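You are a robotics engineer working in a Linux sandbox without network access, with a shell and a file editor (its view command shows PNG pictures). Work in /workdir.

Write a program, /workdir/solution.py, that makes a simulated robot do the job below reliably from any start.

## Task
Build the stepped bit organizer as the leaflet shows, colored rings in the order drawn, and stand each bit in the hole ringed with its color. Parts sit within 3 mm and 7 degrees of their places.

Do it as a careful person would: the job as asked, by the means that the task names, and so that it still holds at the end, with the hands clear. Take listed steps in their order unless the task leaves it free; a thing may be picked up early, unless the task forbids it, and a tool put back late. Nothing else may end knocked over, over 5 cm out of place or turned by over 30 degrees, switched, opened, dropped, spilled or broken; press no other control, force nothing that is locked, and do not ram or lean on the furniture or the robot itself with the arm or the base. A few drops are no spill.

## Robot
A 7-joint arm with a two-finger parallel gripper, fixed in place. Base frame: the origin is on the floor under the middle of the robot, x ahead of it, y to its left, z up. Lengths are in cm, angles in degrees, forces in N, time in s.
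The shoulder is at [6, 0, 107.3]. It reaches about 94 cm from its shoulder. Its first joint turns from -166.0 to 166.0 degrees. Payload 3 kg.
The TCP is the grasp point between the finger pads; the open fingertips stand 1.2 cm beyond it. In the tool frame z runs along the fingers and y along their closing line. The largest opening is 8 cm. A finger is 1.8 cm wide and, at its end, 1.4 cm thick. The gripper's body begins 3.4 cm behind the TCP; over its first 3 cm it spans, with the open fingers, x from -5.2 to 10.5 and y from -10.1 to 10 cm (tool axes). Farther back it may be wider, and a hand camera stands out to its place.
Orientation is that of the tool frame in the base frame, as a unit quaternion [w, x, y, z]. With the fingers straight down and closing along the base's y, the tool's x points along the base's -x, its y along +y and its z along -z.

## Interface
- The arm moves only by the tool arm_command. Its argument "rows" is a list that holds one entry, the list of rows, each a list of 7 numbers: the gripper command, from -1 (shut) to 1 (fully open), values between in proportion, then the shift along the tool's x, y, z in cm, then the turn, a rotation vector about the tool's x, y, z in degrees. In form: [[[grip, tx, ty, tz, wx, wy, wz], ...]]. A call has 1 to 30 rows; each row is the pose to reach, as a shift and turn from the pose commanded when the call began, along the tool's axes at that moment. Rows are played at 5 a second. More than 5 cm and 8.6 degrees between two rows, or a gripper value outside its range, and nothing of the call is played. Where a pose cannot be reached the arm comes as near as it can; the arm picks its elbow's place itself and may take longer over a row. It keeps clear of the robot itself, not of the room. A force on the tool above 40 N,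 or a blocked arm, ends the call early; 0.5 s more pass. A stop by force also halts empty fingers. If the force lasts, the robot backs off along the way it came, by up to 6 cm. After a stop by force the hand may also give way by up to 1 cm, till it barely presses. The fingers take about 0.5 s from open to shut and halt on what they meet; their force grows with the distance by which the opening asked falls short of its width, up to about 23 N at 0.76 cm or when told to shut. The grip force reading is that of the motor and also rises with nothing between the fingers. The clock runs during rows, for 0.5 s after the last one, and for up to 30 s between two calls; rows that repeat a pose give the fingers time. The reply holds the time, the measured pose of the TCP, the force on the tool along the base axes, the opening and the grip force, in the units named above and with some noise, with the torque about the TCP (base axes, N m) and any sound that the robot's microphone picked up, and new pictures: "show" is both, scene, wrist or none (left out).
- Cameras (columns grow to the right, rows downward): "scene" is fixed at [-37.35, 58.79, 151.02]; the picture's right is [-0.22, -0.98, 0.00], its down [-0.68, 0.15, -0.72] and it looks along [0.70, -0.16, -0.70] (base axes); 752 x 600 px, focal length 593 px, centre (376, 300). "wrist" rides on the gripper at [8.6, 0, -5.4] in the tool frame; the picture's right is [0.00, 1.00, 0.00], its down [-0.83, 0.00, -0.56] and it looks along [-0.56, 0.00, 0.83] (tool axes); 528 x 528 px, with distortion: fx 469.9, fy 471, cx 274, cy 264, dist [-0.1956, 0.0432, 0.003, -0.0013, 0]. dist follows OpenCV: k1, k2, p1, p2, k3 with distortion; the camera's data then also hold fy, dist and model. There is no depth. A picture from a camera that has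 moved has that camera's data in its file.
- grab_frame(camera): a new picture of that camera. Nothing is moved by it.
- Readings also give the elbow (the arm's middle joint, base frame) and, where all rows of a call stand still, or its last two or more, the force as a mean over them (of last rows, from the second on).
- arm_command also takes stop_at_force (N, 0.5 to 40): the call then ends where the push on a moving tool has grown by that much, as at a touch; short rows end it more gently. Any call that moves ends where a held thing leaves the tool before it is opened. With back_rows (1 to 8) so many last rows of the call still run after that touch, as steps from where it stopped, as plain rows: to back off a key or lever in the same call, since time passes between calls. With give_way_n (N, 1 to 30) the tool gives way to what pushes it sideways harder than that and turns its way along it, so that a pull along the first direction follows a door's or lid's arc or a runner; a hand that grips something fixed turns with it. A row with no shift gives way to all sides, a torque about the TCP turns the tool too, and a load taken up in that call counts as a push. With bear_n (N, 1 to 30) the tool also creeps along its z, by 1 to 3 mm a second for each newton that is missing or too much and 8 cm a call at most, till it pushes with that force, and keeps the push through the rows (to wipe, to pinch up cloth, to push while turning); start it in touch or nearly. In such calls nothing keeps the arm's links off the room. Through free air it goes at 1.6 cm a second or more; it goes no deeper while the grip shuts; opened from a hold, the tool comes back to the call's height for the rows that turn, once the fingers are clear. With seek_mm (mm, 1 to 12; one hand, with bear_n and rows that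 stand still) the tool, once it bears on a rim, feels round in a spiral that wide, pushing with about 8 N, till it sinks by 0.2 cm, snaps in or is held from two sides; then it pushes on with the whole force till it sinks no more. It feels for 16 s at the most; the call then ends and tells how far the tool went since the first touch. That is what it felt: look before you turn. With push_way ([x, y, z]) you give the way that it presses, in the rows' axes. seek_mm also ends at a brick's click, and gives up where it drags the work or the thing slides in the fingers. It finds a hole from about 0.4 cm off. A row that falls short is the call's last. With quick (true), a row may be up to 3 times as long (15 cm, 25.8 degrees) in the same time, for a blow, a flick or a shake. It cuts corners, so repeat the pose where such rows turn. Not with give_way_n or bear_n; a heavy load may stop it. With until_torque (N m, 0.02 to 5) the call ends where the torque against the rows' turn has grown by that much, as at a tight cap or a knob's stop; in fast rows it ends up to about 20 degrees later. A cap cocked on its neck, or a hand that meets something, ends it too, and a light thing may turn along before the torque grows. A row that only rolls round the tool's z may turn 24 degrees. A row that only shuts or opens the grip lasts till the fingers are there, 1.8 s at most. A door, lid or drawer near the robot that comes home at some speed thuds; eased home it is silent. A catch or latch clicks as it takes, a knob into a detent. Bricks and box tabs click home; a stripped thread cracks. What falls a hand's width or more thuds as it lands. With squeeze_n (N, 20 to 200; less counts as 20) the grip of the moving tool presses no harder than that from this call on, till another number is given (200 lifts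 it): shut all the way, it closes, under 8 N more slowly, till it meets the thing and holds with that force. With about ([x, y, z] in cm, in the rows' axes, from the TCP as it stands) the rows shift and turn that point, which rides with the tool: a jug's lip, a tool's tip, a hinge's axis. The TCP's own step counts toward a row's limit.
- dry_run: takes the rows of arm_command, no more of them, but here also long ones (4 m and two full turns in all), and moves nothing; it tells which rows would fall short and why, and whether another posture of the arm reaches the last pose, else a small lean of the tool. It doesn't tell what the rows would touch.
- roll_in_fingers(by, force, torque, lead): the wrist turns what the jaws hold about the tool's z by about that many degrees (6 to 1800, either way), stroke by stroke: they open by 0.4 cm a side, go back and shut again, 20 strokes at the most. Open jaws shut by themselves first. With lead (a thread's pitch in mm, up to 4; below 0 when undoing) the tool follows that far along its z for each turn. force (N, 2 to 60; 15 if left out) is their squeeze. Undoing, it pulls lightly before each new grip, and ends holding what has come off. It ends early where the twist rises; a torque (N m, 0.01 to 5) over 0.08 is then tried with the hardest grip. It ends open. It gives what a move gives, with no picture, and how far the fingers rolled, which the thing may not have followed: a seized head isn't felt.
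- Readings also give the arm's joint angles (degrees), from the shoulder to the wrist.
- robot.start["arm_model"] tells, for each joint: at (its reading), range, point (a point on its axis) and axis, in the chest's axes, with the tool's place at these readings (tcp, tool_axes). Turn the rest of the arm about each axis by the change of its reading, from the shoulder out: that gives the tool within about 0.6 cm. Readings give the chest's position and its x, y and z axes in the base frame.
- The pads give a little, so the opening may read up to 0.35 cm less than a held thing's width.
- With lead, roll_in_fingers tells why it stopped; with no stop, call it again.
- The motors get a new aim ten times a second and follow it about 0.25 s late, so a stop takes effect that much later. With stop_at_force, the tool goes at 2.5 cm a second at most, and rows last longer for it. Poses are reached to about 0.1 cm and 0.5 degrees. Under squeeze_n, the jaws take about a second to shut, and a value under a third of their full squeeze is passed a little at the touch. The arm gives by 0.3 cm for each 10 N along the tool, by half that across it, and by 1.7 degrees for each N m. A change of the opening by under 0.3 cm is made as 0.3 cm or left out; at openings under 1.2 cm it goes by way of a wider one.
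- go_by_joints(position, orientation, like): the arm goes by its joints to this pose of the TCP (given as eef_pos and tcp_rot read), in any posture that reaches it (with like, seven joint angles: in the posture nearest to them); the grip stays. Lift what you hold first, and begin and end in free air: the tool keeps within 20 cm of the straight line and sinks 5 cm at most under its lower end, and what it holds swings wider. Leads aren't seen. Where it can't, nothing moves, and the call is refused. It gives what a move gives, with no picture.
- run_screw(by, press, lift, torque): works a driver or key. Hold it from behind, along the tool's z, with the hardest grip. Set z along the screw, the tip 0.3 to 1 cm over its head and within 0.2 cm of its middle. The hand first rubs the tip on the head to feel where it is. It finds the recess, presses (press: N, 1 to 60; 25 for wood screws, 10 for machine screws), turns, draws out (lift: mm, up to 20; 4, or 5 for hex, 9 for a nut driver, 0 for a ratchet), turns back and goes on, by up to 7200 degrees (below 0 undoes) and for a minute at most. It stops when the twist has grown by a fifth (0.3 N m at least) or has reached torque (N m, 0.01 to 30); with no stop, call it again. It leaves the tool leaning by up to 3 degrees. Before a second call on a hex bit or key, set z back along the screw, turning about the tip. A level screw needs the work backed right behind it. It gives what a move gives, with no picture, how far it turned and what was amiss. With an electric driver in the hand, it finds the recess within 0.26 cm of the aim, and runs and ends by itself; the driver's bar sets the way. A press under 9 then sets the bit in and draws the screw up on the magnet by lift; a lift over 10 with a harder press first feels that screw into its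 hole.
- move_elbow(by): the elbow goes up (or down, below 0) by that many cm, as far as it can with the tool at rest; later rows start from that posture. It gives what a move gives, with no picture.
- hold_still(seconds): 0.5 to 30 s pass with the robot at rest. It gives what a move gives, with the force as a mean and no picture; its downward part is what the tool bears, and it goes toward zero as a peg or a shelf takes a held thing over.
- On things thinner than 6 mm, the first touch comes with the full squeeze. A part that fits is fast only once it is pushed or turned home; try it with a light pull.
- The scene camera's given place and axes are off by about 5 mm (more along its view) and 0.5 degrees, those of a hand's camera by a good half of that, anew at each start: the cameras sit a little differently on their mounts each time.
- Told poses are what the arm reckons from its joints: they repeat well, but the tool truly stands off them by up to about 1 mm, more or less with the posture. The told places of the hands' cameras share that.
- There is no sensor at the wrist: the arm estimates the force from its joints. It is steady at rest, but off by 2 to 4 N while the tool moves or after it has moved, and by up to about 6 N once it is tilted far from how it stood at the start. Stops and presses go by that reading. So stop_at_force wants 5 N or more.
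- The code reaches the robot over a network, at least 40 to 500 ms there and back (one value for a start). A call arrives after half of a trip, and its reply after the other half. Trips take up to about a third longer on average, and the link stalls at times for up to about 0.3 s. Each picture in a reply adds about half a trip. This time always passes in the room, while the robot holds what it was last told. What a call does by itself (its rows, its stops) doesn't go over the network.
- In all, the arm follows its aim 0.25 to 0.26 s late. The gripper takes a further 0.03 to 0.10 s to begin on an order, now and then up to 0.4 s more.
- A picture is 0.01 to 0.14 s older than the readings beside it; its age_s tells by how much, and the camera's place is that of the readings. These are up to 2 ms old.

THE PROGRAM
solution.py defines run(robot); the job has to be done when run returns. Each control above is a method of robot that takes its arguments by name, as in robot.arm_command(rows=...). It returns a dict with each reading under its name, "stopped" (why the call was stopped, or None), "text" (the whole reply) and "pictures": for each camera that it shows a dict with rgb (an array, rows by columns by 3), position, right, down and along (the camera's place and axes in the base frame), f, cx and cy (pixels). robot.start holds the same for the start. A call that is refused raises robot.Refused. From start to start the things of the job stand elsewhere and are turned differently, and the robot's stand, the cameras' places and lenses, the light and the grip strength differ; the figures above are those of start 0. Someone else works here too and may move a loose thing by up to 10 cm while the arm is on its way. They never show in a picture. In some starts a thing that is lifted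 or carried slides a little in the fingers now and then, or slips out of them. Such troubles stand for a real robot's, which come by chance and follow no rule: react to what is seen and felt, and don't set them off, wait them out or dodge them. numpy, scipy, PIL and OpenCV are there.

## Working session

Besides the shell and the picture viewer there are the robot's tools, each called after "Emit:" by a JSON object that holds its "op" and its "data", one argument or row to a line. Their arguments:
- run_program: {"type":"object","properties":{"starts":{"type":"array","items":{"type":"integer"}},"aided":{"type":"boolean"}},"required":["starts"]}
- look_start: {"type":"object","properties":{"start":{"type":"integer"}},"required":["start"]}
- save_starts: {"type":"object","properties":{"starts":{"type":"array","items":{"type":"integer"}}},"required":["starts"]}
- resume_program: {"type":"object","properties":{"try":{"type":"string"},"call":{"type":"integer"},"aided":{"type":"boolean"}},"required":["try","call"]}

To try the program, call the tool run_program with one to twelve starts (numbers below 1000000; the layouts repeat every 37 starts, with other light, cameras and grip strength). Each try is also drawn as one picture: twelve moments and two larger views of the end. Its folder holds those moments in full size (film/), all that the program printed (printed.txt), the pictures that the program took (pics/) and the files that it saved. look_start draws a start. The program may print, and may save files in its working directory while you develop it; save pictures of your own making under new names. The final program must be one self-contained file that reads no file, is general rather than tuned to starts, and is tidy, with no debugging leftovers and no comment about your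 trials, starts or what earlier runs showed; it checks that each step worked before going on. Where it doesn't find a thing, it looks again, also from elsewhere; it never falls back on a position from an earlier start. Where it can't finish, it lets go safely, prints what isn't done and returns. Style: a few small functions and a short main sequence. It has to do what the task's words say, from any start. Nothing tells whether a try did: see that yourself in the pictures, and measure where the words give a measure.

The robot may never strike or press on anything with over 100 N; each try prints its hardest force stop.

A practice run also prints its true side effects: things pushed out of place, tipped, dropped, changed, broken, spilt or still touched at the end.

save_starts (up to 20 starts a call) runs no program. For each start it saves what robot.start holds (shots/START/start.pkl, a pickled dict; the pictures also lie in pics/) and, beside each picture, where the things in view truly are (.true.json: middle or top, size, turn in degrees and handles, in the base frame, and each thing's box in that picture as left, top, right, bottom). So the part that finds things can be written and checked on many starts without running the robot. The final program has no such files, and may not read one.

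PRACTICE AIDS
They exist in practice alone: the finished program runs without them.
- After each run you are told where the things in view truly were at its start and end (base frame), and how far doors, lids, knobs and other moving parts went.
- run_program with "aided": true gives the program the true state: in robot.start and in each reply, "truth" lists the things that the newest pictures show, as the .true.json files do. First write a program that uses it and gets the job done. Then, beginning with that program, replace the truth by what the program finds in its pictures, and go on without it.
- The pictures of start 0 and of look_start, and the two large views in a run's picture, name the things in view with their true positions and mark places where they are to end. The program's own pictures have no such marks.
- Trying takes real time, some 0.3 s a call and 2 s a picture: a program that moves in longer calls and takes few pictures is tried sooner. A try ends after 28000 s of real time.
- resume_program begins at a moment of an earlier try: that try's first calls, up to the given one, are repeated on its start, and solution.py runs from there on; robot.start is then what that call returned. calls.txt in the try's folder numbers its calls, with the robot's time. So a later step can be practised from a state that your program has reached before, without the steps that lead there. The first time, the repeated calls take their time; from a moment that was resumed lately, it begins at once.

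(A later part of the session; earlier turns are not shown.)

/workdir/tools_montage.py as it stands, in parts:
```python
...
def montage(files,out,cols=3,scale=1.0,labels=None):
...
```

View /workdir/tmp/m.png

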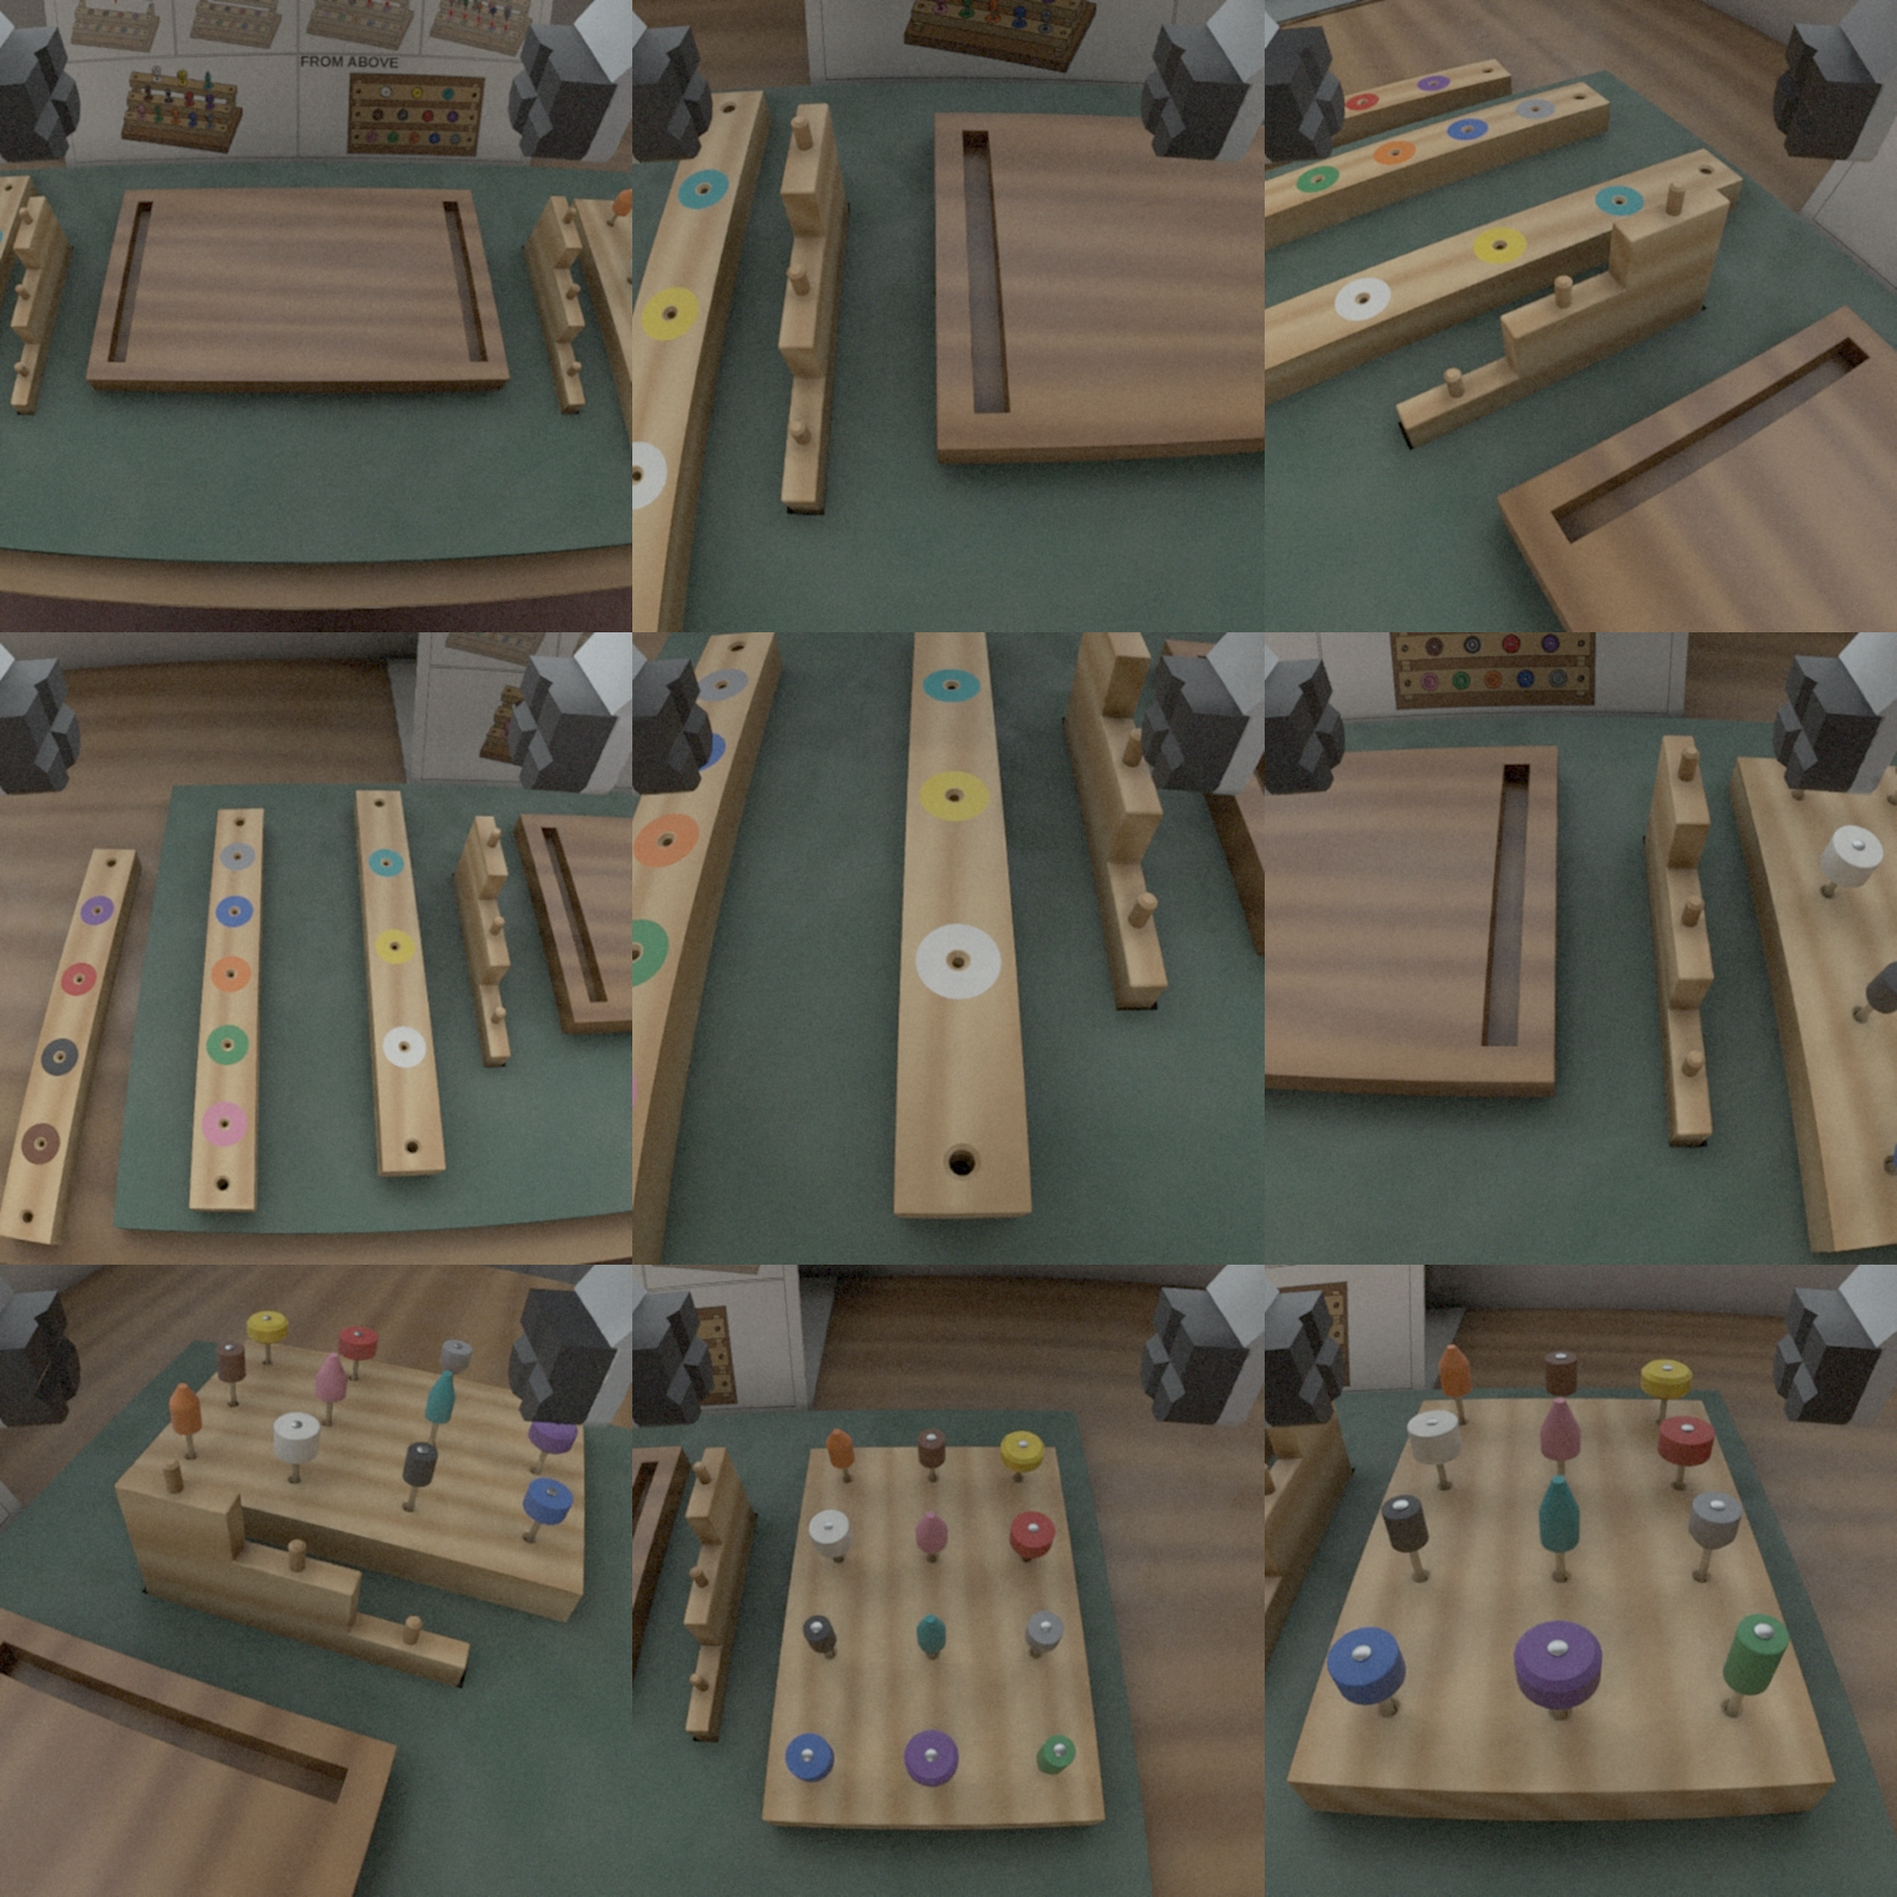

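View /workdir/tmp/m2.png

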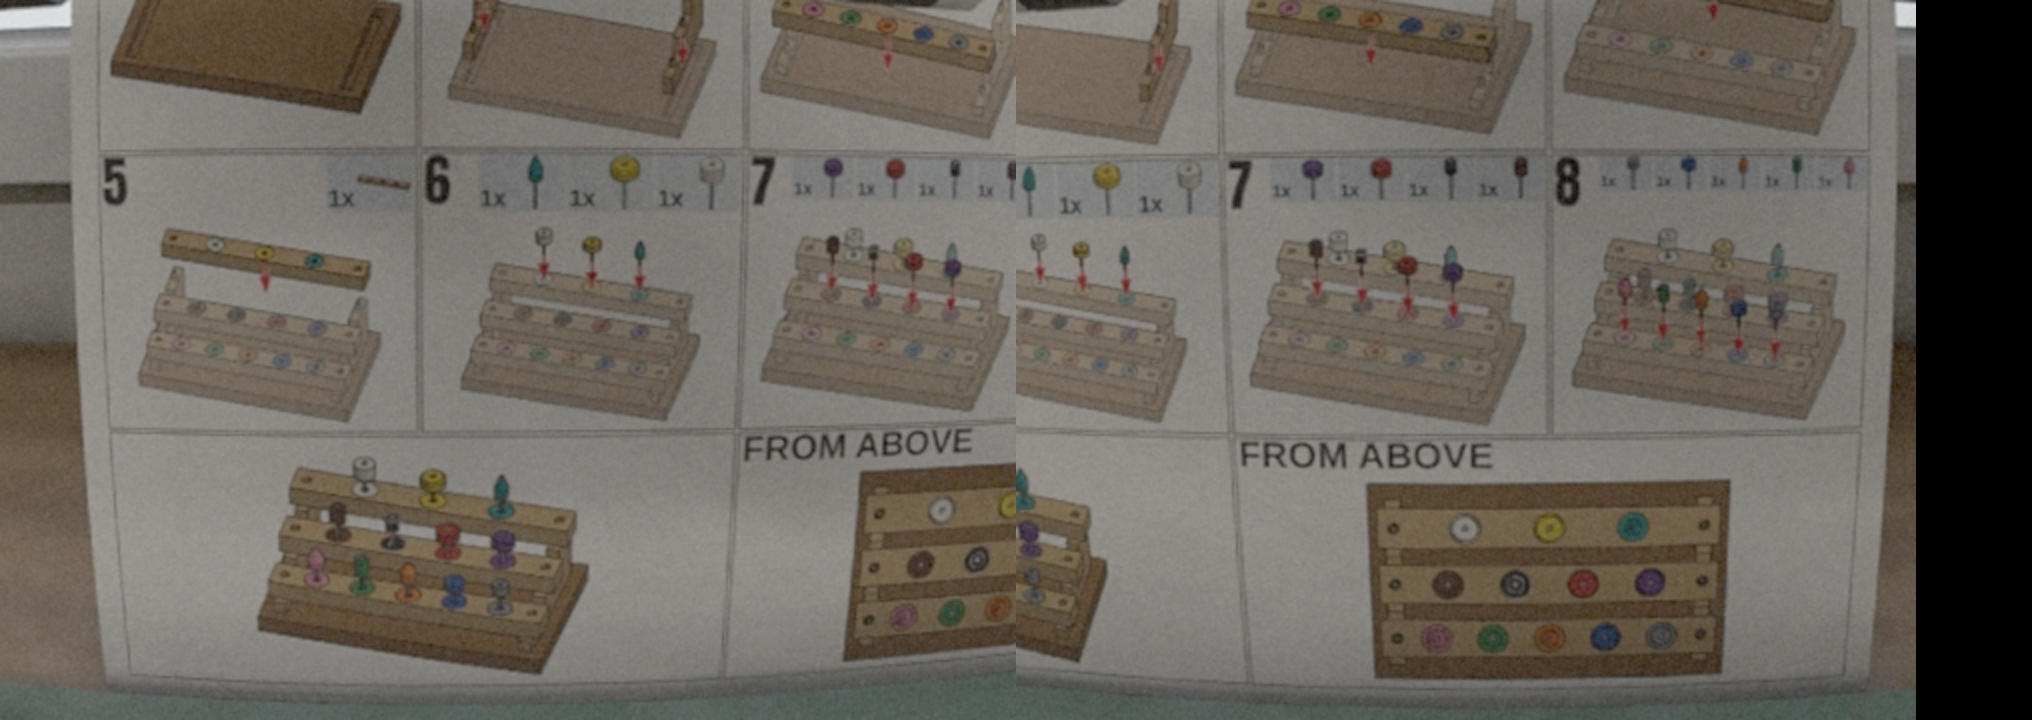

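```bash
cd /workdir; cat > geo.py <<'E'
import numpy as np, cv2, pickle, json
from scipy.spatial.transform import Rotation as Rot
class Cam:
    def __init__(s,p):
        s.rgb=p['rgb']; s.p=np.array(p['position'],float)
        s.R=Rot.from_matrix(np.array([p['right'],p['down'],p['along']],float).T).as_matrix()
        s.K=np.array([[p['f'],0,p['cx']],[0,p.get('fy',p['f']),p['cy']],[0,0,1.]]); s.d=np.array(p.get('dist',np.zeros(5)),float)
    def proj(s,P,d=None):
        q=(np.asarray(P,float)-s.p)@s.R
        if d is not None: q=(q-d[:3])@Rot.from_rotvec(d[3:6]).as_matrix()
        x,y=q[...,0]/q[...,2],q[...,1]/q[...,2]; r=x*x+y*y; k1,k2,p1,p2,k3=s.d
        g=1+k1*r+k2*r*r+k3*r**3
        return np.stack([s.K[0,0]*(x*g+2*p1*x*y+p2*(r+2*x*x))+s.K[0,2],s.K[1,1]*(y*g+p1*(r+2*y*y)+2*p2*x*y)+s.K[1,2]],-1)
    def ray(s,uv):
        n=cv2.undistortPoints(np.array(uv,float).reshape(-1,1,2),s.K,s.d).reshape(-1,2)
        return np.c_[n,np.ones(len(n))]@s.R.T
    def onz(s,uv,z):
        r=s.ray(uv); return s.p+r*((z-s.p[2])/r[:,2])[:,None]
def load(f):
    p=json.load(open(f+'.json')); p['rgb']=cv2.imread(f+'.png')[...,::-1].copy(); return p
def plane(cam,o,a,b,ra,rb,res,d=None,grid=1):
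    A,B=np.meshgrid(np.arange(ra[0],ra[1],res),np.arange(rb[1],rb[0],-res))
    P=o+A[...,None]*a+B[...,None]*b; uv=cam.proj(P,d).astype(np.float32)
    im=cv2.remap(cam.rgb[...,::-1],uv[...,0],uv[...,1],cv2.INTER_CUBIC)
    im=(255*(im/255.)**.65).astype(np.uint8)
    if grid:
        for x in np.arange(np.ceil(ra[0]),ra[1],grid):
            i=int(round((x-ra[0])/res)); im[::4,min(i,im.shape[1]-1)]=(255,255,0); cv2.putText(im,'%g'%x,(i+2,12),0,.4,(0,255,255))
        for y in np.arange(np.ceil(rb[0]),rb[1],grid):
            i=int(round((rb[1]-y)/res)); im[min(i,im.shape[0]-1),::4]=(255,255,0); cv2.putText(im,'%g'%y,(2,i-2),0,.4,(0,255,255))
    return im
E
python3 - <<'E'
from geo import *; from tools_montage import *
d='runs/005_start0/pics/'
C=lambda i:Cam(load(d+f'{i:03d}_wrist'))
c=np.array([43.55,46.4,0]); u=np.array([1,-1,0])/2**.5; v=np.array([1,1,0])/2**.5; z=np.array([0,0,1.])
a=plane(C(13),c-17.9*u,v,z,(-8,8),(74,84),0.02)
b=plane(C(10),c+77.3*z,u,v,(-16,16),(-18,16),0.04,grid=2)
e=plane(C(14),c+77.5*z,v,-u,(-16,16),(22,48),0.04,grid=2)
f=plane(C(21),c+77.6*z,v,-u,(-12,12),(-39,-21),0.03,grid=1)
montage([b,e,a,f],'tmp/m.png',2)
E
```

```text
(no output)
```

View /workdir/tmp/m.png

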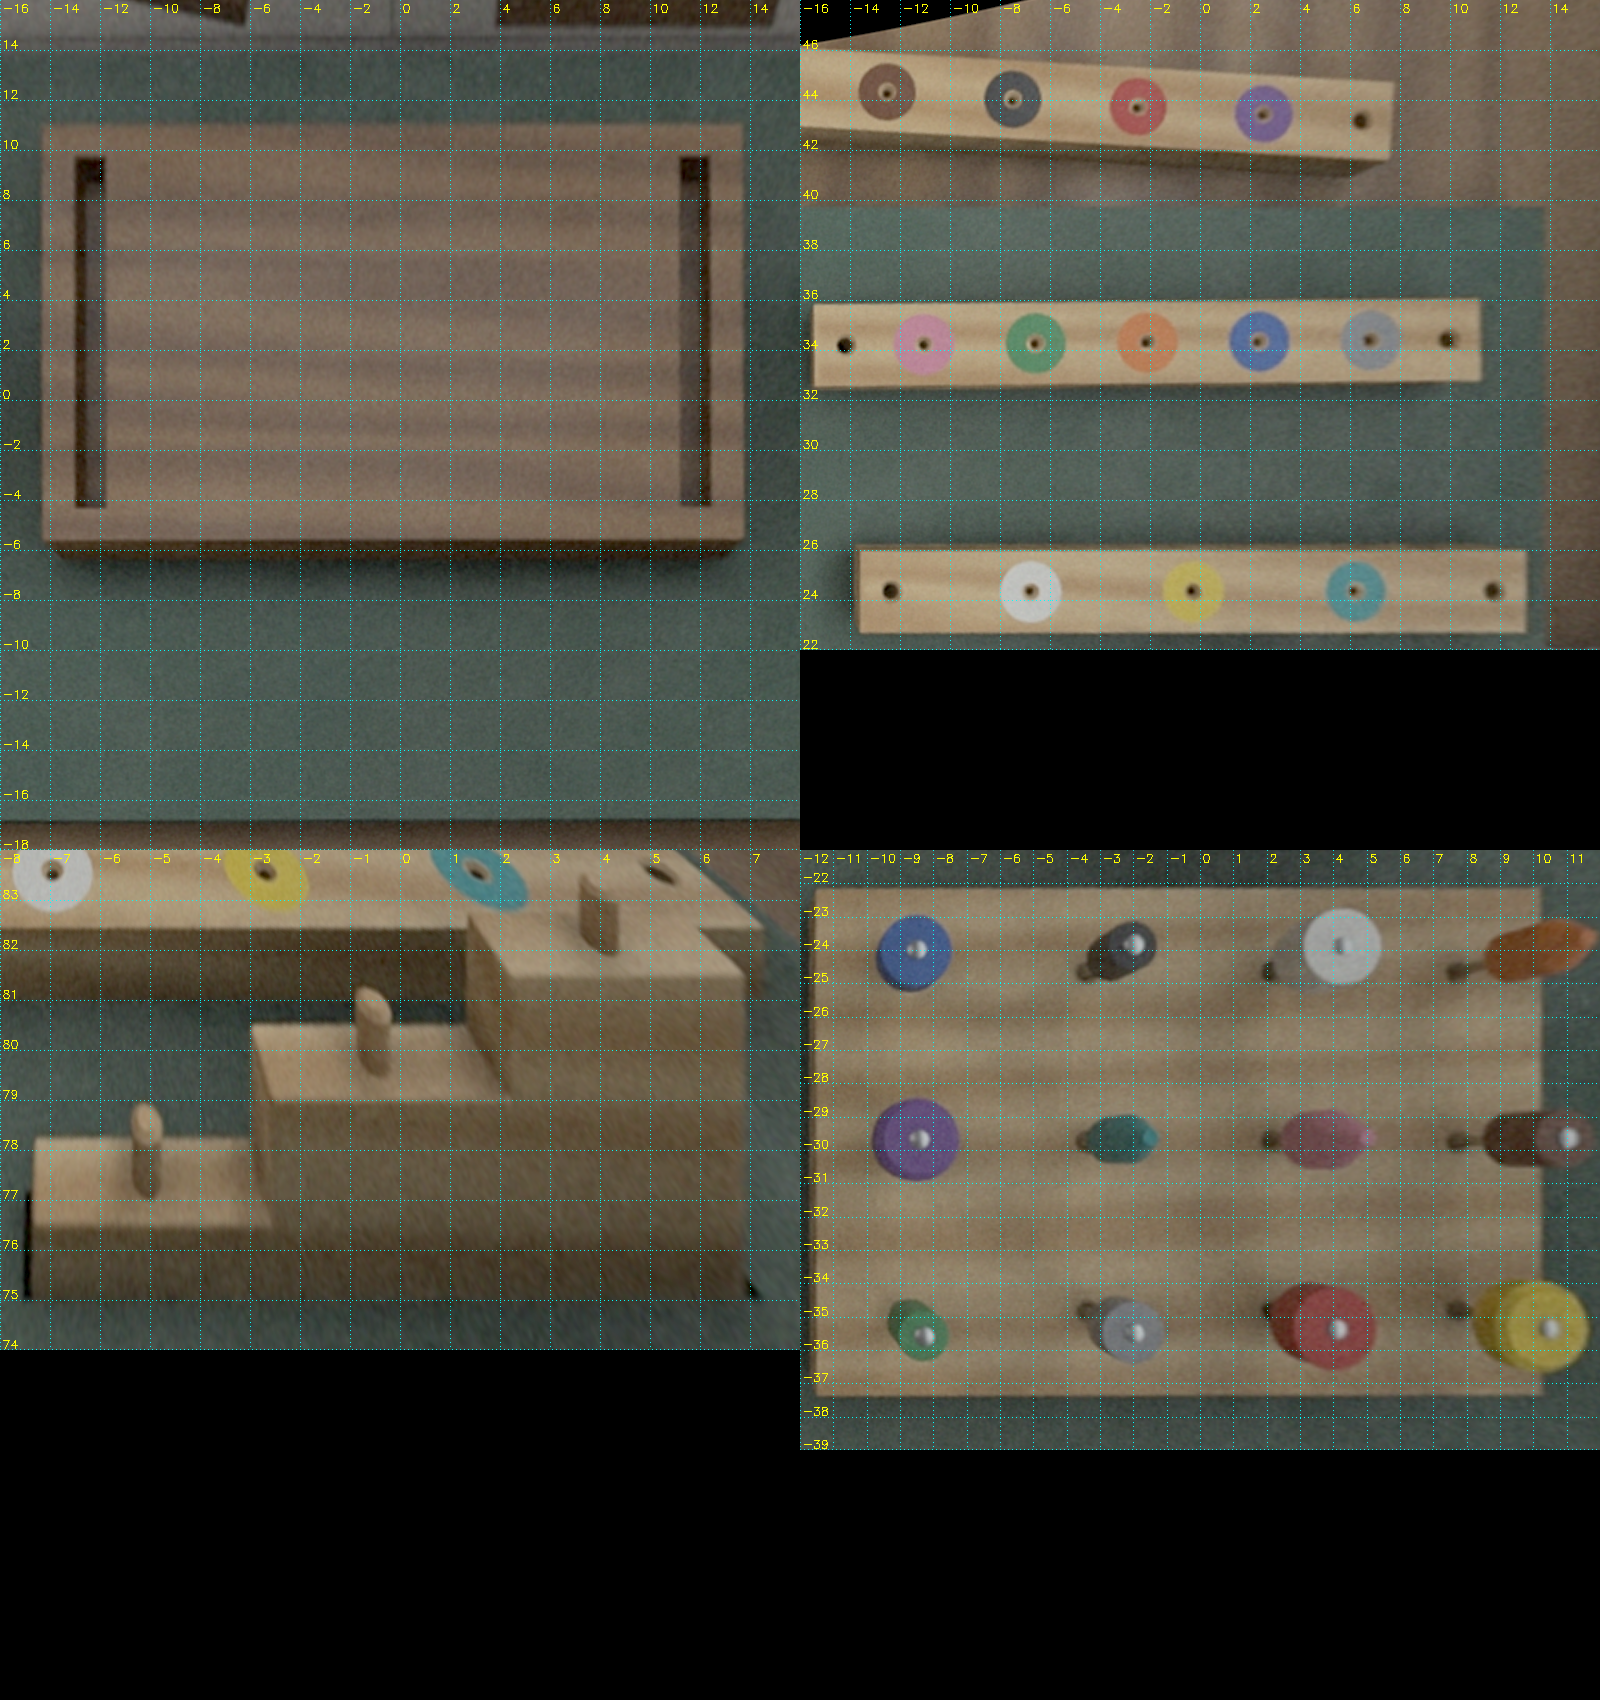

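```bash
cd /workdir; cat > ba0.py <<'E'
from geo import *
from scipy.optimize import least_squares
from scipy.ndimage import map_coordinates, gaussian_filter1d
import sys
def seg(a,b,n,n1=None,n2=None):
    a,b=np.array(a,float),np.array(b,float); t=(np.arange(n)+1)/(n+1)
    P=a+t[:,None]*(b-a); T=np.tile((b-a)/np.linalg.norm(b-a),(n,1)); return np.c_[P,T]
def rect(x0,x1,y0,y1,z,nx,ny):
    return np.vstack([seg((x0,y0,z),(x1,y0,z),nx),seg((x0,y1,z),(x1,y1,z),nx),seg((x0,y0,z),(x0,y1,z),ny),seg((x1,y0,z),(x1,y1,z),ny)])
def circ(x,y,z,r,n=24):
    a=np.arange(n)*2*np.pi/n; return np.c_[x+r*np.cos(a),y+r*np.sin(a),z+0*a,-np.sin(a),np.cos(a),0*a]
def tf(E,x,y,z,yaw):
    R=Rot.from_euler('z',yaw,degrees=True).as_matrix(); return np.c_[E[:,:3]@R.T+[x,y,z],E[:,3:]@R.T]
G=dict(cx=43.55,cy=46.4,yaw=-45,bu=0,bv=3,byaw=0,bz=77.3,bw=14,bd=8.4,su=12,sw=.65,sd=7,
 mu0=-40,mu1=40,mv0=-17,mv1=14,mz=75.5,
 Lu=-18.5,Lv=0,Ru=18.5,Rv=0,h1=77,h2=79.5,h3=82,sl=6.9,st=2.3,sth=.6,
 r3u=-24.2,r3v=0,r3y=90,r5u=-34,r5v=-1.9,r5y=90,r4u=-44.1,r4v=-4.2,r4y=87,rz=77.5,rz4=76,rl=13.1,rw=1.6,p3=6.4,p4=5.2,p5=4.4,rr=1.2,
 ku=30,kv=0,kz=77.9,kw=7.6,kd=11,d0=0,d1=0,d2=0,d3=0,d4=0,d5=0,df=0,dcx=0,dcy=0)
def model(g):
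    o={}
    o['base']=tf(rect(-g['bw'],g['bw'],-g['bd'],g['bd'],0,40,24),g['bu'],g['bv'],g['bz'],g['byaw'])
    o['slot']=tf(np.vstack([rect(s*g['su']-g['sw'],s*g['su']+g['sw'],-g['sd'],g['sd'],0,3,24) for s in(-1,1)]),g['bu'],g['bv'],g['bz'],g['byaw'])
    o['mat']=rect(g['mu0'],g['mu1'],g['mv0'],g['mv1'],g['mz'],60,30)
    ys=[-g['sl'],-g['st'],g['st'],g['sl']]
    S=np.vstack([rect(-g['sth'],g['sth'],ys[i],ys[i+1],g['h%d'%(i+1)],3,8) for i in range(3)])
    o['L']=tf(S,g['Lu'],g['Lv'],0,0);o['R']=tf(S,g['Ru'],g['Rv'],0,0)
    for n in(3,4,5):
        z=g['rz4' if n==4 else 'rz']; a=(g[f'r{n}u'],g[f'r{n}v'],z,g[f'r{n}y'])
        o[f'rail{n}']=tf(rect(-g['rl'],g['rl'],-g['rw'],g['rw'],0,30,5),*a)
        o[f'ring{n}']=tf(np.vstack([circ((i-(n-1)/2)*g[f'p{n}'],0,0,g['rr']) for i in range(n)]),*a)
    o['block']=tf(rect(-g['kw'],g['kw'],-g['kd'],g['kd'],0,24,30),g['ku'],g['kv'],g['kz'],0)
    lab=np.concatenate([[k]*len(e) for k,e in o.items()])
    return tf(np.vstack(list(o.values())),g['cx'],g['cy'],0,g['yaw']),lab
def pj(cam,P,g):
    uv=cam.proj(P,np.array([g[f'd{i}'] for i in range(6)])*[1,1,1,.01745,.01745,.01745])
    return (uv-cam.K[:2,2])*(1+g['df']/100)+cam.K[:2,2]+[g['dcx'],g['dcy']]
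def measure(cam,E,g,r,gam):
    uv=pj(cam,E[:,:3],g); t=pj(cam,E[:,:3]+.02*E[:,3:],g)-uv; t/=np.linalg.norm(t,axis=1)[:,None]; n=t[:,::-1]*[1,-1]
    q=(E[:,:3]-cam.p)@cam.R
    ok=(uv>8).all(1)&(uv<520).all(1)&(q[:,2]>2)&(np.hypot(q[:,0],q[:,1])<1.0*q[:,2])&~((uv[:,1]>385)&((uv[:,0]<110)|(uv[:,0]>452)))
    s=np.arange(-r-3,r+3.01,.5); a=np.arange(-2,3)
    X=(uv[:,None,None]+s[None,:,None,None]*n[:,None,None]+a[None,None,:,None]*t[:,None,None]).astype(np.float32)
    X[~ok]=0
    im=(cam.rgb/255.).astype(np.float32)**gam
    pr=cv2.remap(im,X[...,0].reshape(len(E),-1),X[...,1].reshape(len(E),-1),cv2.INTER_CUBIC).reshape(len(E),len(s),5,3).mean(2)
    gr=np.linalg.norm(gaussian_filter1d(pr,1.6,axis=1,order=1),axis=2)*2/(pr.mean((1,2))[:,None]+.02)**(1-1/gam)/gam
    k=np.argmax(gr*(np.abs(s)<=r)*np.exp(-.5*(s/r)**2),1); i=np.arange(len(E))
    for _ in range(2): k=np.clip(k+np.argmax(np.c_[gr[i,k-1],gr[i,k],gr[i,k+1]],1)-1,2,len(s)-3)
    a,b,c=gr[i,k-1],gr[i,k],gr[i,k+1]; off=s[k]+.25*(a-c)/np.minimum(a-2*b+c,-1e-9)
    ok&=(b>.012)&(b>=a)&(b>=c)
    return ok,uv+off[:,None]*n,n,np.minimum(b/.04,1)
def solve(cams,g,free,rs,gam=1,verbose=True):
    for r in rs:
        E,lab=model(g); M=[measure(c,E,g,r,gam) for c in cams]
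        def res(x):
            h=dict(g,**dict(zip(free,x))); E,_=model(h)
            return np.concatenate([(((pj(c,E[ok,:3],h)-q[ok])*n[ok]).sum(1))*w[ok] for c,(ok,q,n,w) in zip(cams,M)])
        o=least_squares(res,[g[k] for k in free],loss='cauchy',f_scale=max(r/6,.3),max_nfev=8,x_scale='jac')
        g=dict(g,**dict(zip(free,o.x))); print(r,len(o.fun),np.median(np.abs(o.fun)).round(3))
    E,lab=model(g)
    if verbose:
      for c,(ok,q,n,w) in zip(cams,M):
        e=((pj(c,E[:,:3],g)-q)*n).sum(1); print({str(k):round(float(np.median(np.abs(e[ok&(lab==k)]))),2) for k in dict.fromkeys(lab) if (ok&(lab==k)).sum()>10})
    print({k:round(float(g[k]),3) for k in free}); return g
if __name__=='__main__':
    d='runs/005_start0/pics/'
    cams=[Cam(load(d+f'{i:03d}_wrist')) for i in (1,10,12,13,14,16,17,18,20,21,23)]
    g=solve(cams,G,['d0','d1','d2','d3','d4','d5','bz','bv','kz'],[14,10,8],verbose=False)
    free=[k for k in G if k not in('cx','cy','yaw','df','dcx','dcy')]
    g=solve(cams,g,free,[8,5,3,2,2])
    g=solve(cams,g,free+['df','dcx','dcy'],[2,2],verbose=False)
    g=solve(cams,g,free+['df','dcx','dcy'],[2,2],gam=2.2,verbose=False)
    pickle.dump(g,open('tmp/g.pkl','wb'))
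E
time python3 ba0.py
```

```text
14 4064 1.843
10 3947 1.35
8 3901 1.203
{'d0': -0.25, 'd1': 0.172, 'd2': 0.645, 'd3': -0.207, 'd4': -0.015, 'd5': 0.02, 'bz': 76.999, 'bv': 3.289, 'kz': 77.438}
8 3895 0.467
5 3882 0.255
3 3838 0.205
2 3809 0.184
2 3804 0.182
{'base': 0.16, 'slot': 0.18, 'mat': 3.06, 'L': 0.17, 'R': 0.32, 'rail3': 0.12, 'ring3': 0.37, 'block': 0.41}
{'base': 0.09, 'slot': 0.14, 'mat': 0.27, 'L': 0.3, 'R': 0.12, 'block': 0.21}
{'base': 0.13, 'slot': 0.12, 'L': 0.17, 'rail3': 0.07, 'ring3': 0.19}
{'base': 0.14, 'slot': 0.08, 'mat': 0.23, 'L': 0.22, 'rail3': 0.15, 'ring3': 0.55, 'rail4': 0.11, 'ring4': 0.19, 'rail5': 0.05, 'ring5': 0.23}
{'base': 0.32, 'slot': 0.38, 'mat': 0.4, 'L': 0.53, 'rail3': 0.32, 'ring3': 0.31, 'rail4': 0.07, 'ring4': 0.05, 'rail5': 0.15, 'ring5': 0.08}
{'L': 0.96, 'rail3': 1.07, 'ring3': 0.87, 'rail5': 0.84, 'ring5': 1.11}
{'base': 0.13, 'slot': 0.08, 'mat': 0.36, 'L': 0.14, 'R': 0.14, 'rail3': 0.12, 'block': 0.18}
{'base': 0.09, 'slot': 0.13, 'R': 0.27, 'block': 0.37}
{'base': 0.09, 'slot': 0.08, 'mat': 1.44, 'R': 0.42, 'block': 0.39}
{'base': 0.38, 'mat': 0.5, 'R': 0.23, 'block': 0.2}
{'mat': 0.19, 'R': 0.35, 'block': 0.18}
{'bu': -0.037, 'bv': 2.983, 'byaw': -0.016, 'bz': 77.415, 'bw': 13.789, 'bd': 8.183, 'su': 11.895, 'sw': 0.624, 'sd': 6.918, 'mu0': -39.987, 'mu1': 39.973, 'mv0': -17.11, 'mv1': 12.908, 'mz': 75.566, 'Lu': -18.542, 'Lv': 0.015, 'Ru': 18.453, 'Rv': 0.007, 'h1': 76.774, 'h2': 79.178, 'h3': 81.589, 'sl': 6.888, 'st': 2.29, 'sth': 0.595, 'r3u': -24.229, 'r3v': 0.006, 'r3y': 89.965, 'r5u': -34.02, 'r5v': -1.767, 'r5y': 90.403, 'r4u': -44.113, 'r4v': -3.965, 'r4y': 86.633, 'rz': 77.553, 'rz4': 76.075, 'rl': 13.111, 'rw': 1.614, 'p3': 6.393, 'p4': 5.201, 'p5': 4.404, 'rr': 1.178, 'ku': 29.988, 'kv': -0.236, 'kz': 77.501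, 'kw': 7.521, 'kd': 10.756, 'd0': -0.183, 'd1': 0.201, 'd2': 0.669, 'd3': -0.168, 'd4': -0.089, 'd5': 0.085}
2 3804 0.185
2 3808 0.184
{'bu': -0.039, 'bv': 2.99, 'byaw': -0.027, 'bz': 77.423, 'bw': 13.788, 'bd': 8.185, 'su': 11.892, 'sw': 0.624, 'sd': 6.919, 'mu0': -39.991, 'mu1': 39.979, 'mv0': -17.105, 'mv1': 12.913, 'mz': 75.573, 'Lu': -18.548, 'Lv': 0.029, 'Ru': 18.45, 'Rv': 0.016, 'h1': 76.789, 'h2': 79.193, 'h3': 81.595, 'sl': 6.897, 'st': 2.299, 'sth': 0.594, 'r3u': -24.236, 'r3v': 0.007, 'r3y': 89.919, 'r5u': -34.02, 'r5v': -1.763, 'r5y': 90.368, 'r4u': -44.122, 'r4v': -3.951, 'r4y': 86.58, 'rz': 77.569, 'rz4': 76.078, 'rl': 13.12, 'rw': 1.613, 'p3': 6.397, 'p4': 5.204, 'p5': 4.404, 'rr': 1.178, 'ku': 29.987, 'kv': -0.238, 'kz': 77.511, 'kw': 7.526, 'kd': 10.764, 'd0': -0.175, 'd1': 0.208, 'd2': 0.604, 'd3': 0.017, 'd4': -0.022, 'd5': 0.091, 'df': 0.174, 'dcx': 0.665, 'dcy': -1.601}
2 3750 0.183
2 3755 0.178
{'bu': -0.04, 'bv': 2.977, 'byaw': -0.015, 'bz': 77.433, 'bw': 13.771, 'bd': 8.16, 'su': 11.893, 'sw': 0.638, 'sd': 6.93, 'mu0': -40.007, 'mu1': 40.005, 'mv0': -17.14, 'mv1': 12.903, 'mz': 75.542, 'Lu': -18.546, 'Lv': 0.028, 'Ru': 18.446, 'Rv': 0.015, 'h1': 76.795, 'h2': 79.187, 'h3': 81.59, 'sl': 6.879, 'st': 2.271, 'sth': 0.579, 'r3u': -24.239, 'r3v': 0.001, 'r3y': 89.918, 'r5u': -34.021, 'r5v': -1.765, 'r5y': 90.382, 'r4u': -44.126, 'r4v': -3.955, 'r4y': 86.598, 'rz': 77.562, 'rz4': 76.072, 'rl': 13.104, 'rw': 1.596, 'p3': 6.401, 'p4': 5.205, 'p5': 4.404, 'rr': 1.19, 'ku': 29.989, 'kv': -0.244, 'kz': 77.508, 'kw': 7.514, 'kd': 10.745, 'd0': -0.177, 'd1': 0.212, 'd2': 0.614, 'd3': 0.024, 'd4': -0.024, 'd5': 0.087, 'df': 0.143, 'dcx': 0.607, 'dcy': -1.537}
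real	0m9.076s
user	0m15.475s
sys	0m0.068s
```

```bash
cd /workdir; cat > exlib.py <<'E'
import numpy as np, pickle
from scipy.spatial.transform import Rotation as Rot
np.set_printoptions(precision=3,suppress=True,linewidth=200)
def pose(r):
    w,x,y,z=r['tcp_rot']; return Rot.from_quat([x,y,z,w]).as_matrix(), np.array(r['eef_pos'],float)
CAM=np.array([8.6,0,-5.4]); CR=Rot.from_matrix(np.array([[0,1,0],[-.827,0,-.562],[-.562,0,.827]]).T).as_matrix()
c=np.array([43.55,46.4,0]); u=np.array([1,-1,0])/2**.5; v=np.array([1,1,0])/2**.5; Z=np.array([0,0,1.])
W=lambda x,y,z: c+x*u+y*v+z*Z
def tool(az,tilt=0):
    a=np.radians(az); f=np.array([np.cos(a),np.sin(a),0])
    R=np.array([-f,np.cross(Z,f),-Z]).T
    return R@Rot.from_euler('y',-tilt,degrees=True).as_matrix()
class A:
    def __init__(s,robot):
        s.r=robot; s.last=robot.start; s.g=robot.start['finger_gap']/4-1; s.log=[]; s.R,s.p=pose(s.last)
    def rep(s,tag=''):
        R1,p1=pose(s.last); l=s.last
        print(tag,'t',l['time_s'],'err',(p1-s.p).round(2),Rot.from_matrix(s.R.T@R1).as_rotvec(degrees=True).round(2),l['stopped'],'F',l['ft_force'],l['wrist_torque'],'gap',l['finger_gap'],l['finger_force'],[k for k in l if 'sound' in k])
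    def go(s,R,p,hold=0,step=3,tag='go',**k):
        d=s.R.T@(p-s.p); w=Rot.from_matrix(s.R.T@R).as_rotvec(degrees=True)
        n=int(max(1,np.ceil(np.linalg.norm(d)/step),np.ceil(np.linalg.norm(w)/7)))
        rows=[[float(x) for x in [s.g,*(d*min(i/n,1)),*(w*min(i/n,1))]] for i in range(1,n+1+hold)]
        s.last=s.r.arm_command(rows=[rows],**k); s.R,s.p=R,np.array(p,float)
        s.rep(tag)
        if s.last['stopped']: print(s.last['text'][:200]); s.R,s.p=pose(s.last)
    def fine(s,R,p,n=2):
        for i in range(n):
            R1,p1=pose(s.last); s.go(R@R1.T@s.R,s.p+p-p1,hold=2,tag='fine')
            R1,p1=pose(s.last); print('   left',(p1-p).round(2),Rot.from_matrix(R.T@R1).as_rotvec(degrees=True).round(2))
    def grip(s,gap,**k):
        s.g=max(-1,min(1,gap/4-1)); s.go(s.R,s.p,hold=3,tag='grip',**k)
    def pic(s,name,cam='wrist'):
        r=s.r.grab_frame(camera=cam); s.log.append((name,r,s.last)); return r
    def look(s,name,t,d,az,el,roll=0):
        R=tool(az,55.8-el); R=R@Rot.from_rotvec(CR[:,2]*roll,degrees=True).as_matrix()
        s.go(R,t-d*(R@CR[:,2])-R@CAM,hold=3,tag=name); s.pic(name)
    def save(s): pickle.dump(s.log,open('log.pkl','wb'))
E
cat exlib.py - > solution.py <<'E'
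def run(robot):
    a=A(robot)
    a.go(tool(45),W(0,-10,100))
    for i in range(4):
        a.last=robot.hold_still(seconds=.5); a.rep('hold')
    R,p=tool(45),W(0,-10,100)
    a.fine(R,p,3)
    for d in ([.03,0,0],[.03,0,0],[0,.05,0],[0,0,-.1],[0,0,-1],[0,0,-1]):
        a.go(a.R,a.p+d,hold=2)
    print(robot.grab_frame(camera='wrist')['text'])
    a.look('a',W(0,3,77),35,45,60)
    a.look('b',W(0,3,77),30,135,60)
    a.look('c',W(-12,3,77),18,135,70)
    a.look('d',W(-18.5,0,79),17,135,40)
    a.look('e',W(-18.5,0,79),20,90,75)
    a.look('f',W(-28,-5,77),20,45,75)
    a.look('g',W(-12,0,77),17,45,65)
    a.look('h',W(0,3,77),35,45,80)
    a.look('i',W(0,3,77),30,-45,60)
    a.look('j',W(12,3,77),18,-45,70)
    a.look('k',W(28,5,79),17,-45,42)
    a.look('l',W(28,-5,79),17,-45,42)
    a.look('m',W(30,-3,79),18,45,42)
    a.look('n',W(30,5,79),17,45,45)
    a.look('o',W(30,0,79),26,45,80)
    a.look('p',W(33,4,79),17,110,45)
    a.look('q',W(33,-5,79),17,110,45)
    a.go(tool(45,20),W(0,-5,115),hold=2)
    for g in (8,4,2.4,1.3,0):
        a.grip(g); a.pic('fing%g'%g)
    a.grip(4)
    a.go(tool(100),np.array([0,53,122.]),hold=2)
    a.go(tool(120),np.array([-8,53,122.]),hold=2)
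    for az in (170,125,80,35,-10):
        a.go(tool(az),a.p,hold=3); a.pic('hand%d'%az,'scene')
    a.save()
E
```

```text
(no output)
```

Emit:
{"op": "run_program", "data": {
  "starts": [0]
}}

```text
start 0: the program ran to its end; ended at 99 s after 73 calls; force stops 0; side effects: none; picture: runs/006_start0/film.png
truly, at the start (base frame, cm): stepped side middle [30.5, 59.5, 78.6], turned -45.0 degrees; stepped side middle [56.6, 33.3, 78.6], turned -45.0 degrees; pink cone stone middle [66.5, 26.9, 78.7], turned -45.0 degrees; green barrel stone middle [62.2, 15.6, 78.5], turned -45.0 degrees; orange bullet stone middle [66.8, 34.3, 78.7], turned -45.0 degrees; blue wheel stone middle [55.2, 22.7, 78.1], turned -45.0 degrees; grey cup stone middle [66.1, 19.5, 78.3], turned -45.0 degrees; five hole rail middle [18.2, 69.2, 76.5], turned 45.0 degrees; brown coarse drum middle [70.4, 30.8, 78.4], turned -45.0 degrees; black fine drum middle [59.0, 26.6, 78.3], turned -45.0 degrees; red flap sander middle [70.0, 23.4, 78.1], turned -45.0 degrees; purple abrasive buff middle [58.7, 19.1, 78.2], turned -45.0 degrees; four hole rail middle [9.5, 74.7, 75.0], turned 42.0 degrees; white felt bob middle [62.9, 30.4, 78.3], turned -45.0 degrees; yellow cotton mop middle [73.9, 27.3, 78.2], turned -45.0 degrees; teal rubber point middle [62.6, 23.0, 78.8], turned -45.0 degrees
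truly, at the end (base frame, cm): stepped side middle [30.5, 59.5, 78.6], turned -45.0 degrees; stepped side middle [56.6, 33.3, 78.6], turned -45.0 degrees; pink cone stone middle [66.5, 26.9, 78.7], turned -45.0 degrees; orange bullet stone middle [66.8, 34.3, 78.7], turned -45.0 degrees; five hole rail middle [18.2, 69.2, 76.5], turned 45.0 degrees; brown coarse drum middle [70.4, 30.8, 78.4], turned -45.0 degrees; black fine drum middle [59.0, 26.6, 78.3], turned -45.0 degrees; red flap sander middle [70.0, 23.4, 78.1], turned -45.0 degrees; four hole rail middle [9.5, 74.7, 75.0], turned 42.0 degrees; white felt bob middle [62.9, 30.4, 78.3], turned -45.0 degrees; yellow cotton mop middle [73.9, 27.3, 78.2], turned -45.0 degrees; teal rubber point middle [62.6, 23.0, 78.8], turned -45.0 degrees; three hole rail middle [26.4, 63.5, 76.5], turned 45.0 degrees
.05, 0.03] gap 8.0 0.0 []
j t 47.4 err [-0.08  0.01  0.02] [-0.01 -0.14 -0.09] None F [-0.5, 0.0, -0.1] [0.01, -0.1, -0.04] gap 8.0 0.0 []
k t 49.7 err [-0.01  0.04 -0.01] [0.05 0.1  0.01] None F [-0.6, 0.7, -0.3] [-0.1, 0.06, -0.07] gap 8.0 0.1 []
l t 51.8 err [-0.06  0.03 -0.08] [0.06 0.11 0.12] None F [-0.7, 0.6, 0.5] [0.07, 0.03, 0.0] gap 8.0 0.1 []
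m t 55.7 err [-0.04  0.07  0.02] [ 0.04 -0.11 -0.02] None F [1.4, 1.9, -0.3] [-0.14, 0.07, 0.06] gap 8.0 0.1 []
n t 57.8 err [-0.1  -0.02 -0.01] [ 0.03 -0.11 -0.15] None F [0.4, 0.4, -0.5] [0.05, -0.1, 0.05] gap 8.0 0.0 []
o t 60.3 err [ 0.01  0.06 -0.02] [0.07 0.08 0.02] None F [1.7, 0.7, -1.3] [-0.1, 0.1, -0.02] gap 8.0 0.0 []
p t 63.8 err [-0.01 -0.05  0.  ] [ 0.02 -0.15 -0.13] None F [0.1, 0.2, 1.2] [-0.18, 0.03, 0.05] gap 8.0 0.0 []
q t 65.7 err [-0.    0.04 -0.02] [ 0.02 -0.15 -0.13] None F [-1.5, 0.0, -0.3] [0.05, -0.08, -0.02] gap 8.0 0.1 []
go t 69.8 err [-0.    0.01  0.03] [-0.1   0.01 -0.14] None F [0.4, -0.7, 0.1] [0.17, -0.06, 0.0] gap 8.0 0.0 []
grip t 71.2 err [-0.    0.01  0.02] [-0.21 -0.03 -0.12] None F [0.4, -0.6, 0.2] [0.16, -0.05, -0.01] gap 8.0 0.1 []
grip t 72.9 err [-0.    0.01  0.02] [-0.21 -0.03 -0.12] None F [0.2, -0.5, 0.0] [0.16, -0.06, -0.01] gap 4.0 0.0 []
grip t 74.6 err [-0.    0.01  0.02] [-0.21 -0.03 -0.12] None F [0.2, -0.8, 0.3] [0.17, -0.06, -0.01] gap 2.4 0.0 []
grip t 76.3 err [-0.    0.01  0.02] [-0.21 -0.03 -0.12] None F [0.1, -0.7, 0.1] [0.17, -0.08, 0.0] gap 1.28 0.1 []
grip t 78.2 err [-0.    0.01  0.02] [-0.21 -0.03 -0.12] None F [0.3, -0.5, 0.3] [0.15, -0.06, 0.0] gap 0.0 18.3 []
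grip t 79.9 err [-0.    0.01  0.02] [-0.21 -0.03 -0.12] None F [0.2, -0.7, 0.4] [0.16, -0.06, 0.0] gap 4.0 0.1 []
go t 83.6 err [-0.02 -0.05  0.06] [ 0.    0.   -0.14] None F [1.5, 2.0, 0.4] [-0.04, 0.13, 0.04] gap 4.0 0.0 []
go t 85.2 err [-0.03 -0.01  0.  ] [ 0.1  -0.06  0.1 ] None F [3.5, -1.0, -0.2] [0.26, 0.31, 0.1] gap 4.0 0.1 []
go t 88.0 err [ 0.   -0.05 -0.03] [ 0.12  0.1  -0.24] None F [0.4, -1.2, -1.3] [0.2, -0.02, 0.04] gap 4.0 0.0 []
go t 90.7 err [ 0.02 -0.04  0.  ] [ 0.1  -0.05  0.03] None F [1.4, -1.2, -0.4] [0.08, 0.1, -0.03] gap 4.0 0.1 []
go t 93.5 err [ 0.   -0.02  0.01] [ 0.07 -0.09 -0.1 ] None F [0.6, -0.8, -0.1] [0.1, 0.03, 0.02] gap 4.0 0.1 []
go t 96.2 err [-0.02 -0.07  0.05] [ 0.07 -0.22  0.09] None F [1.1, 0.4, 1.1] [-0.03, 0.08, -0.07] gap 4.0 0.1 []
go t 98.8 err [0.   0.02 0.05] [-0.12 -0.1  -0.13] None F [-0.2, 0.8, 0.2] [0.01, -0.04, 0.0] gap 4.0 0.0 []
```

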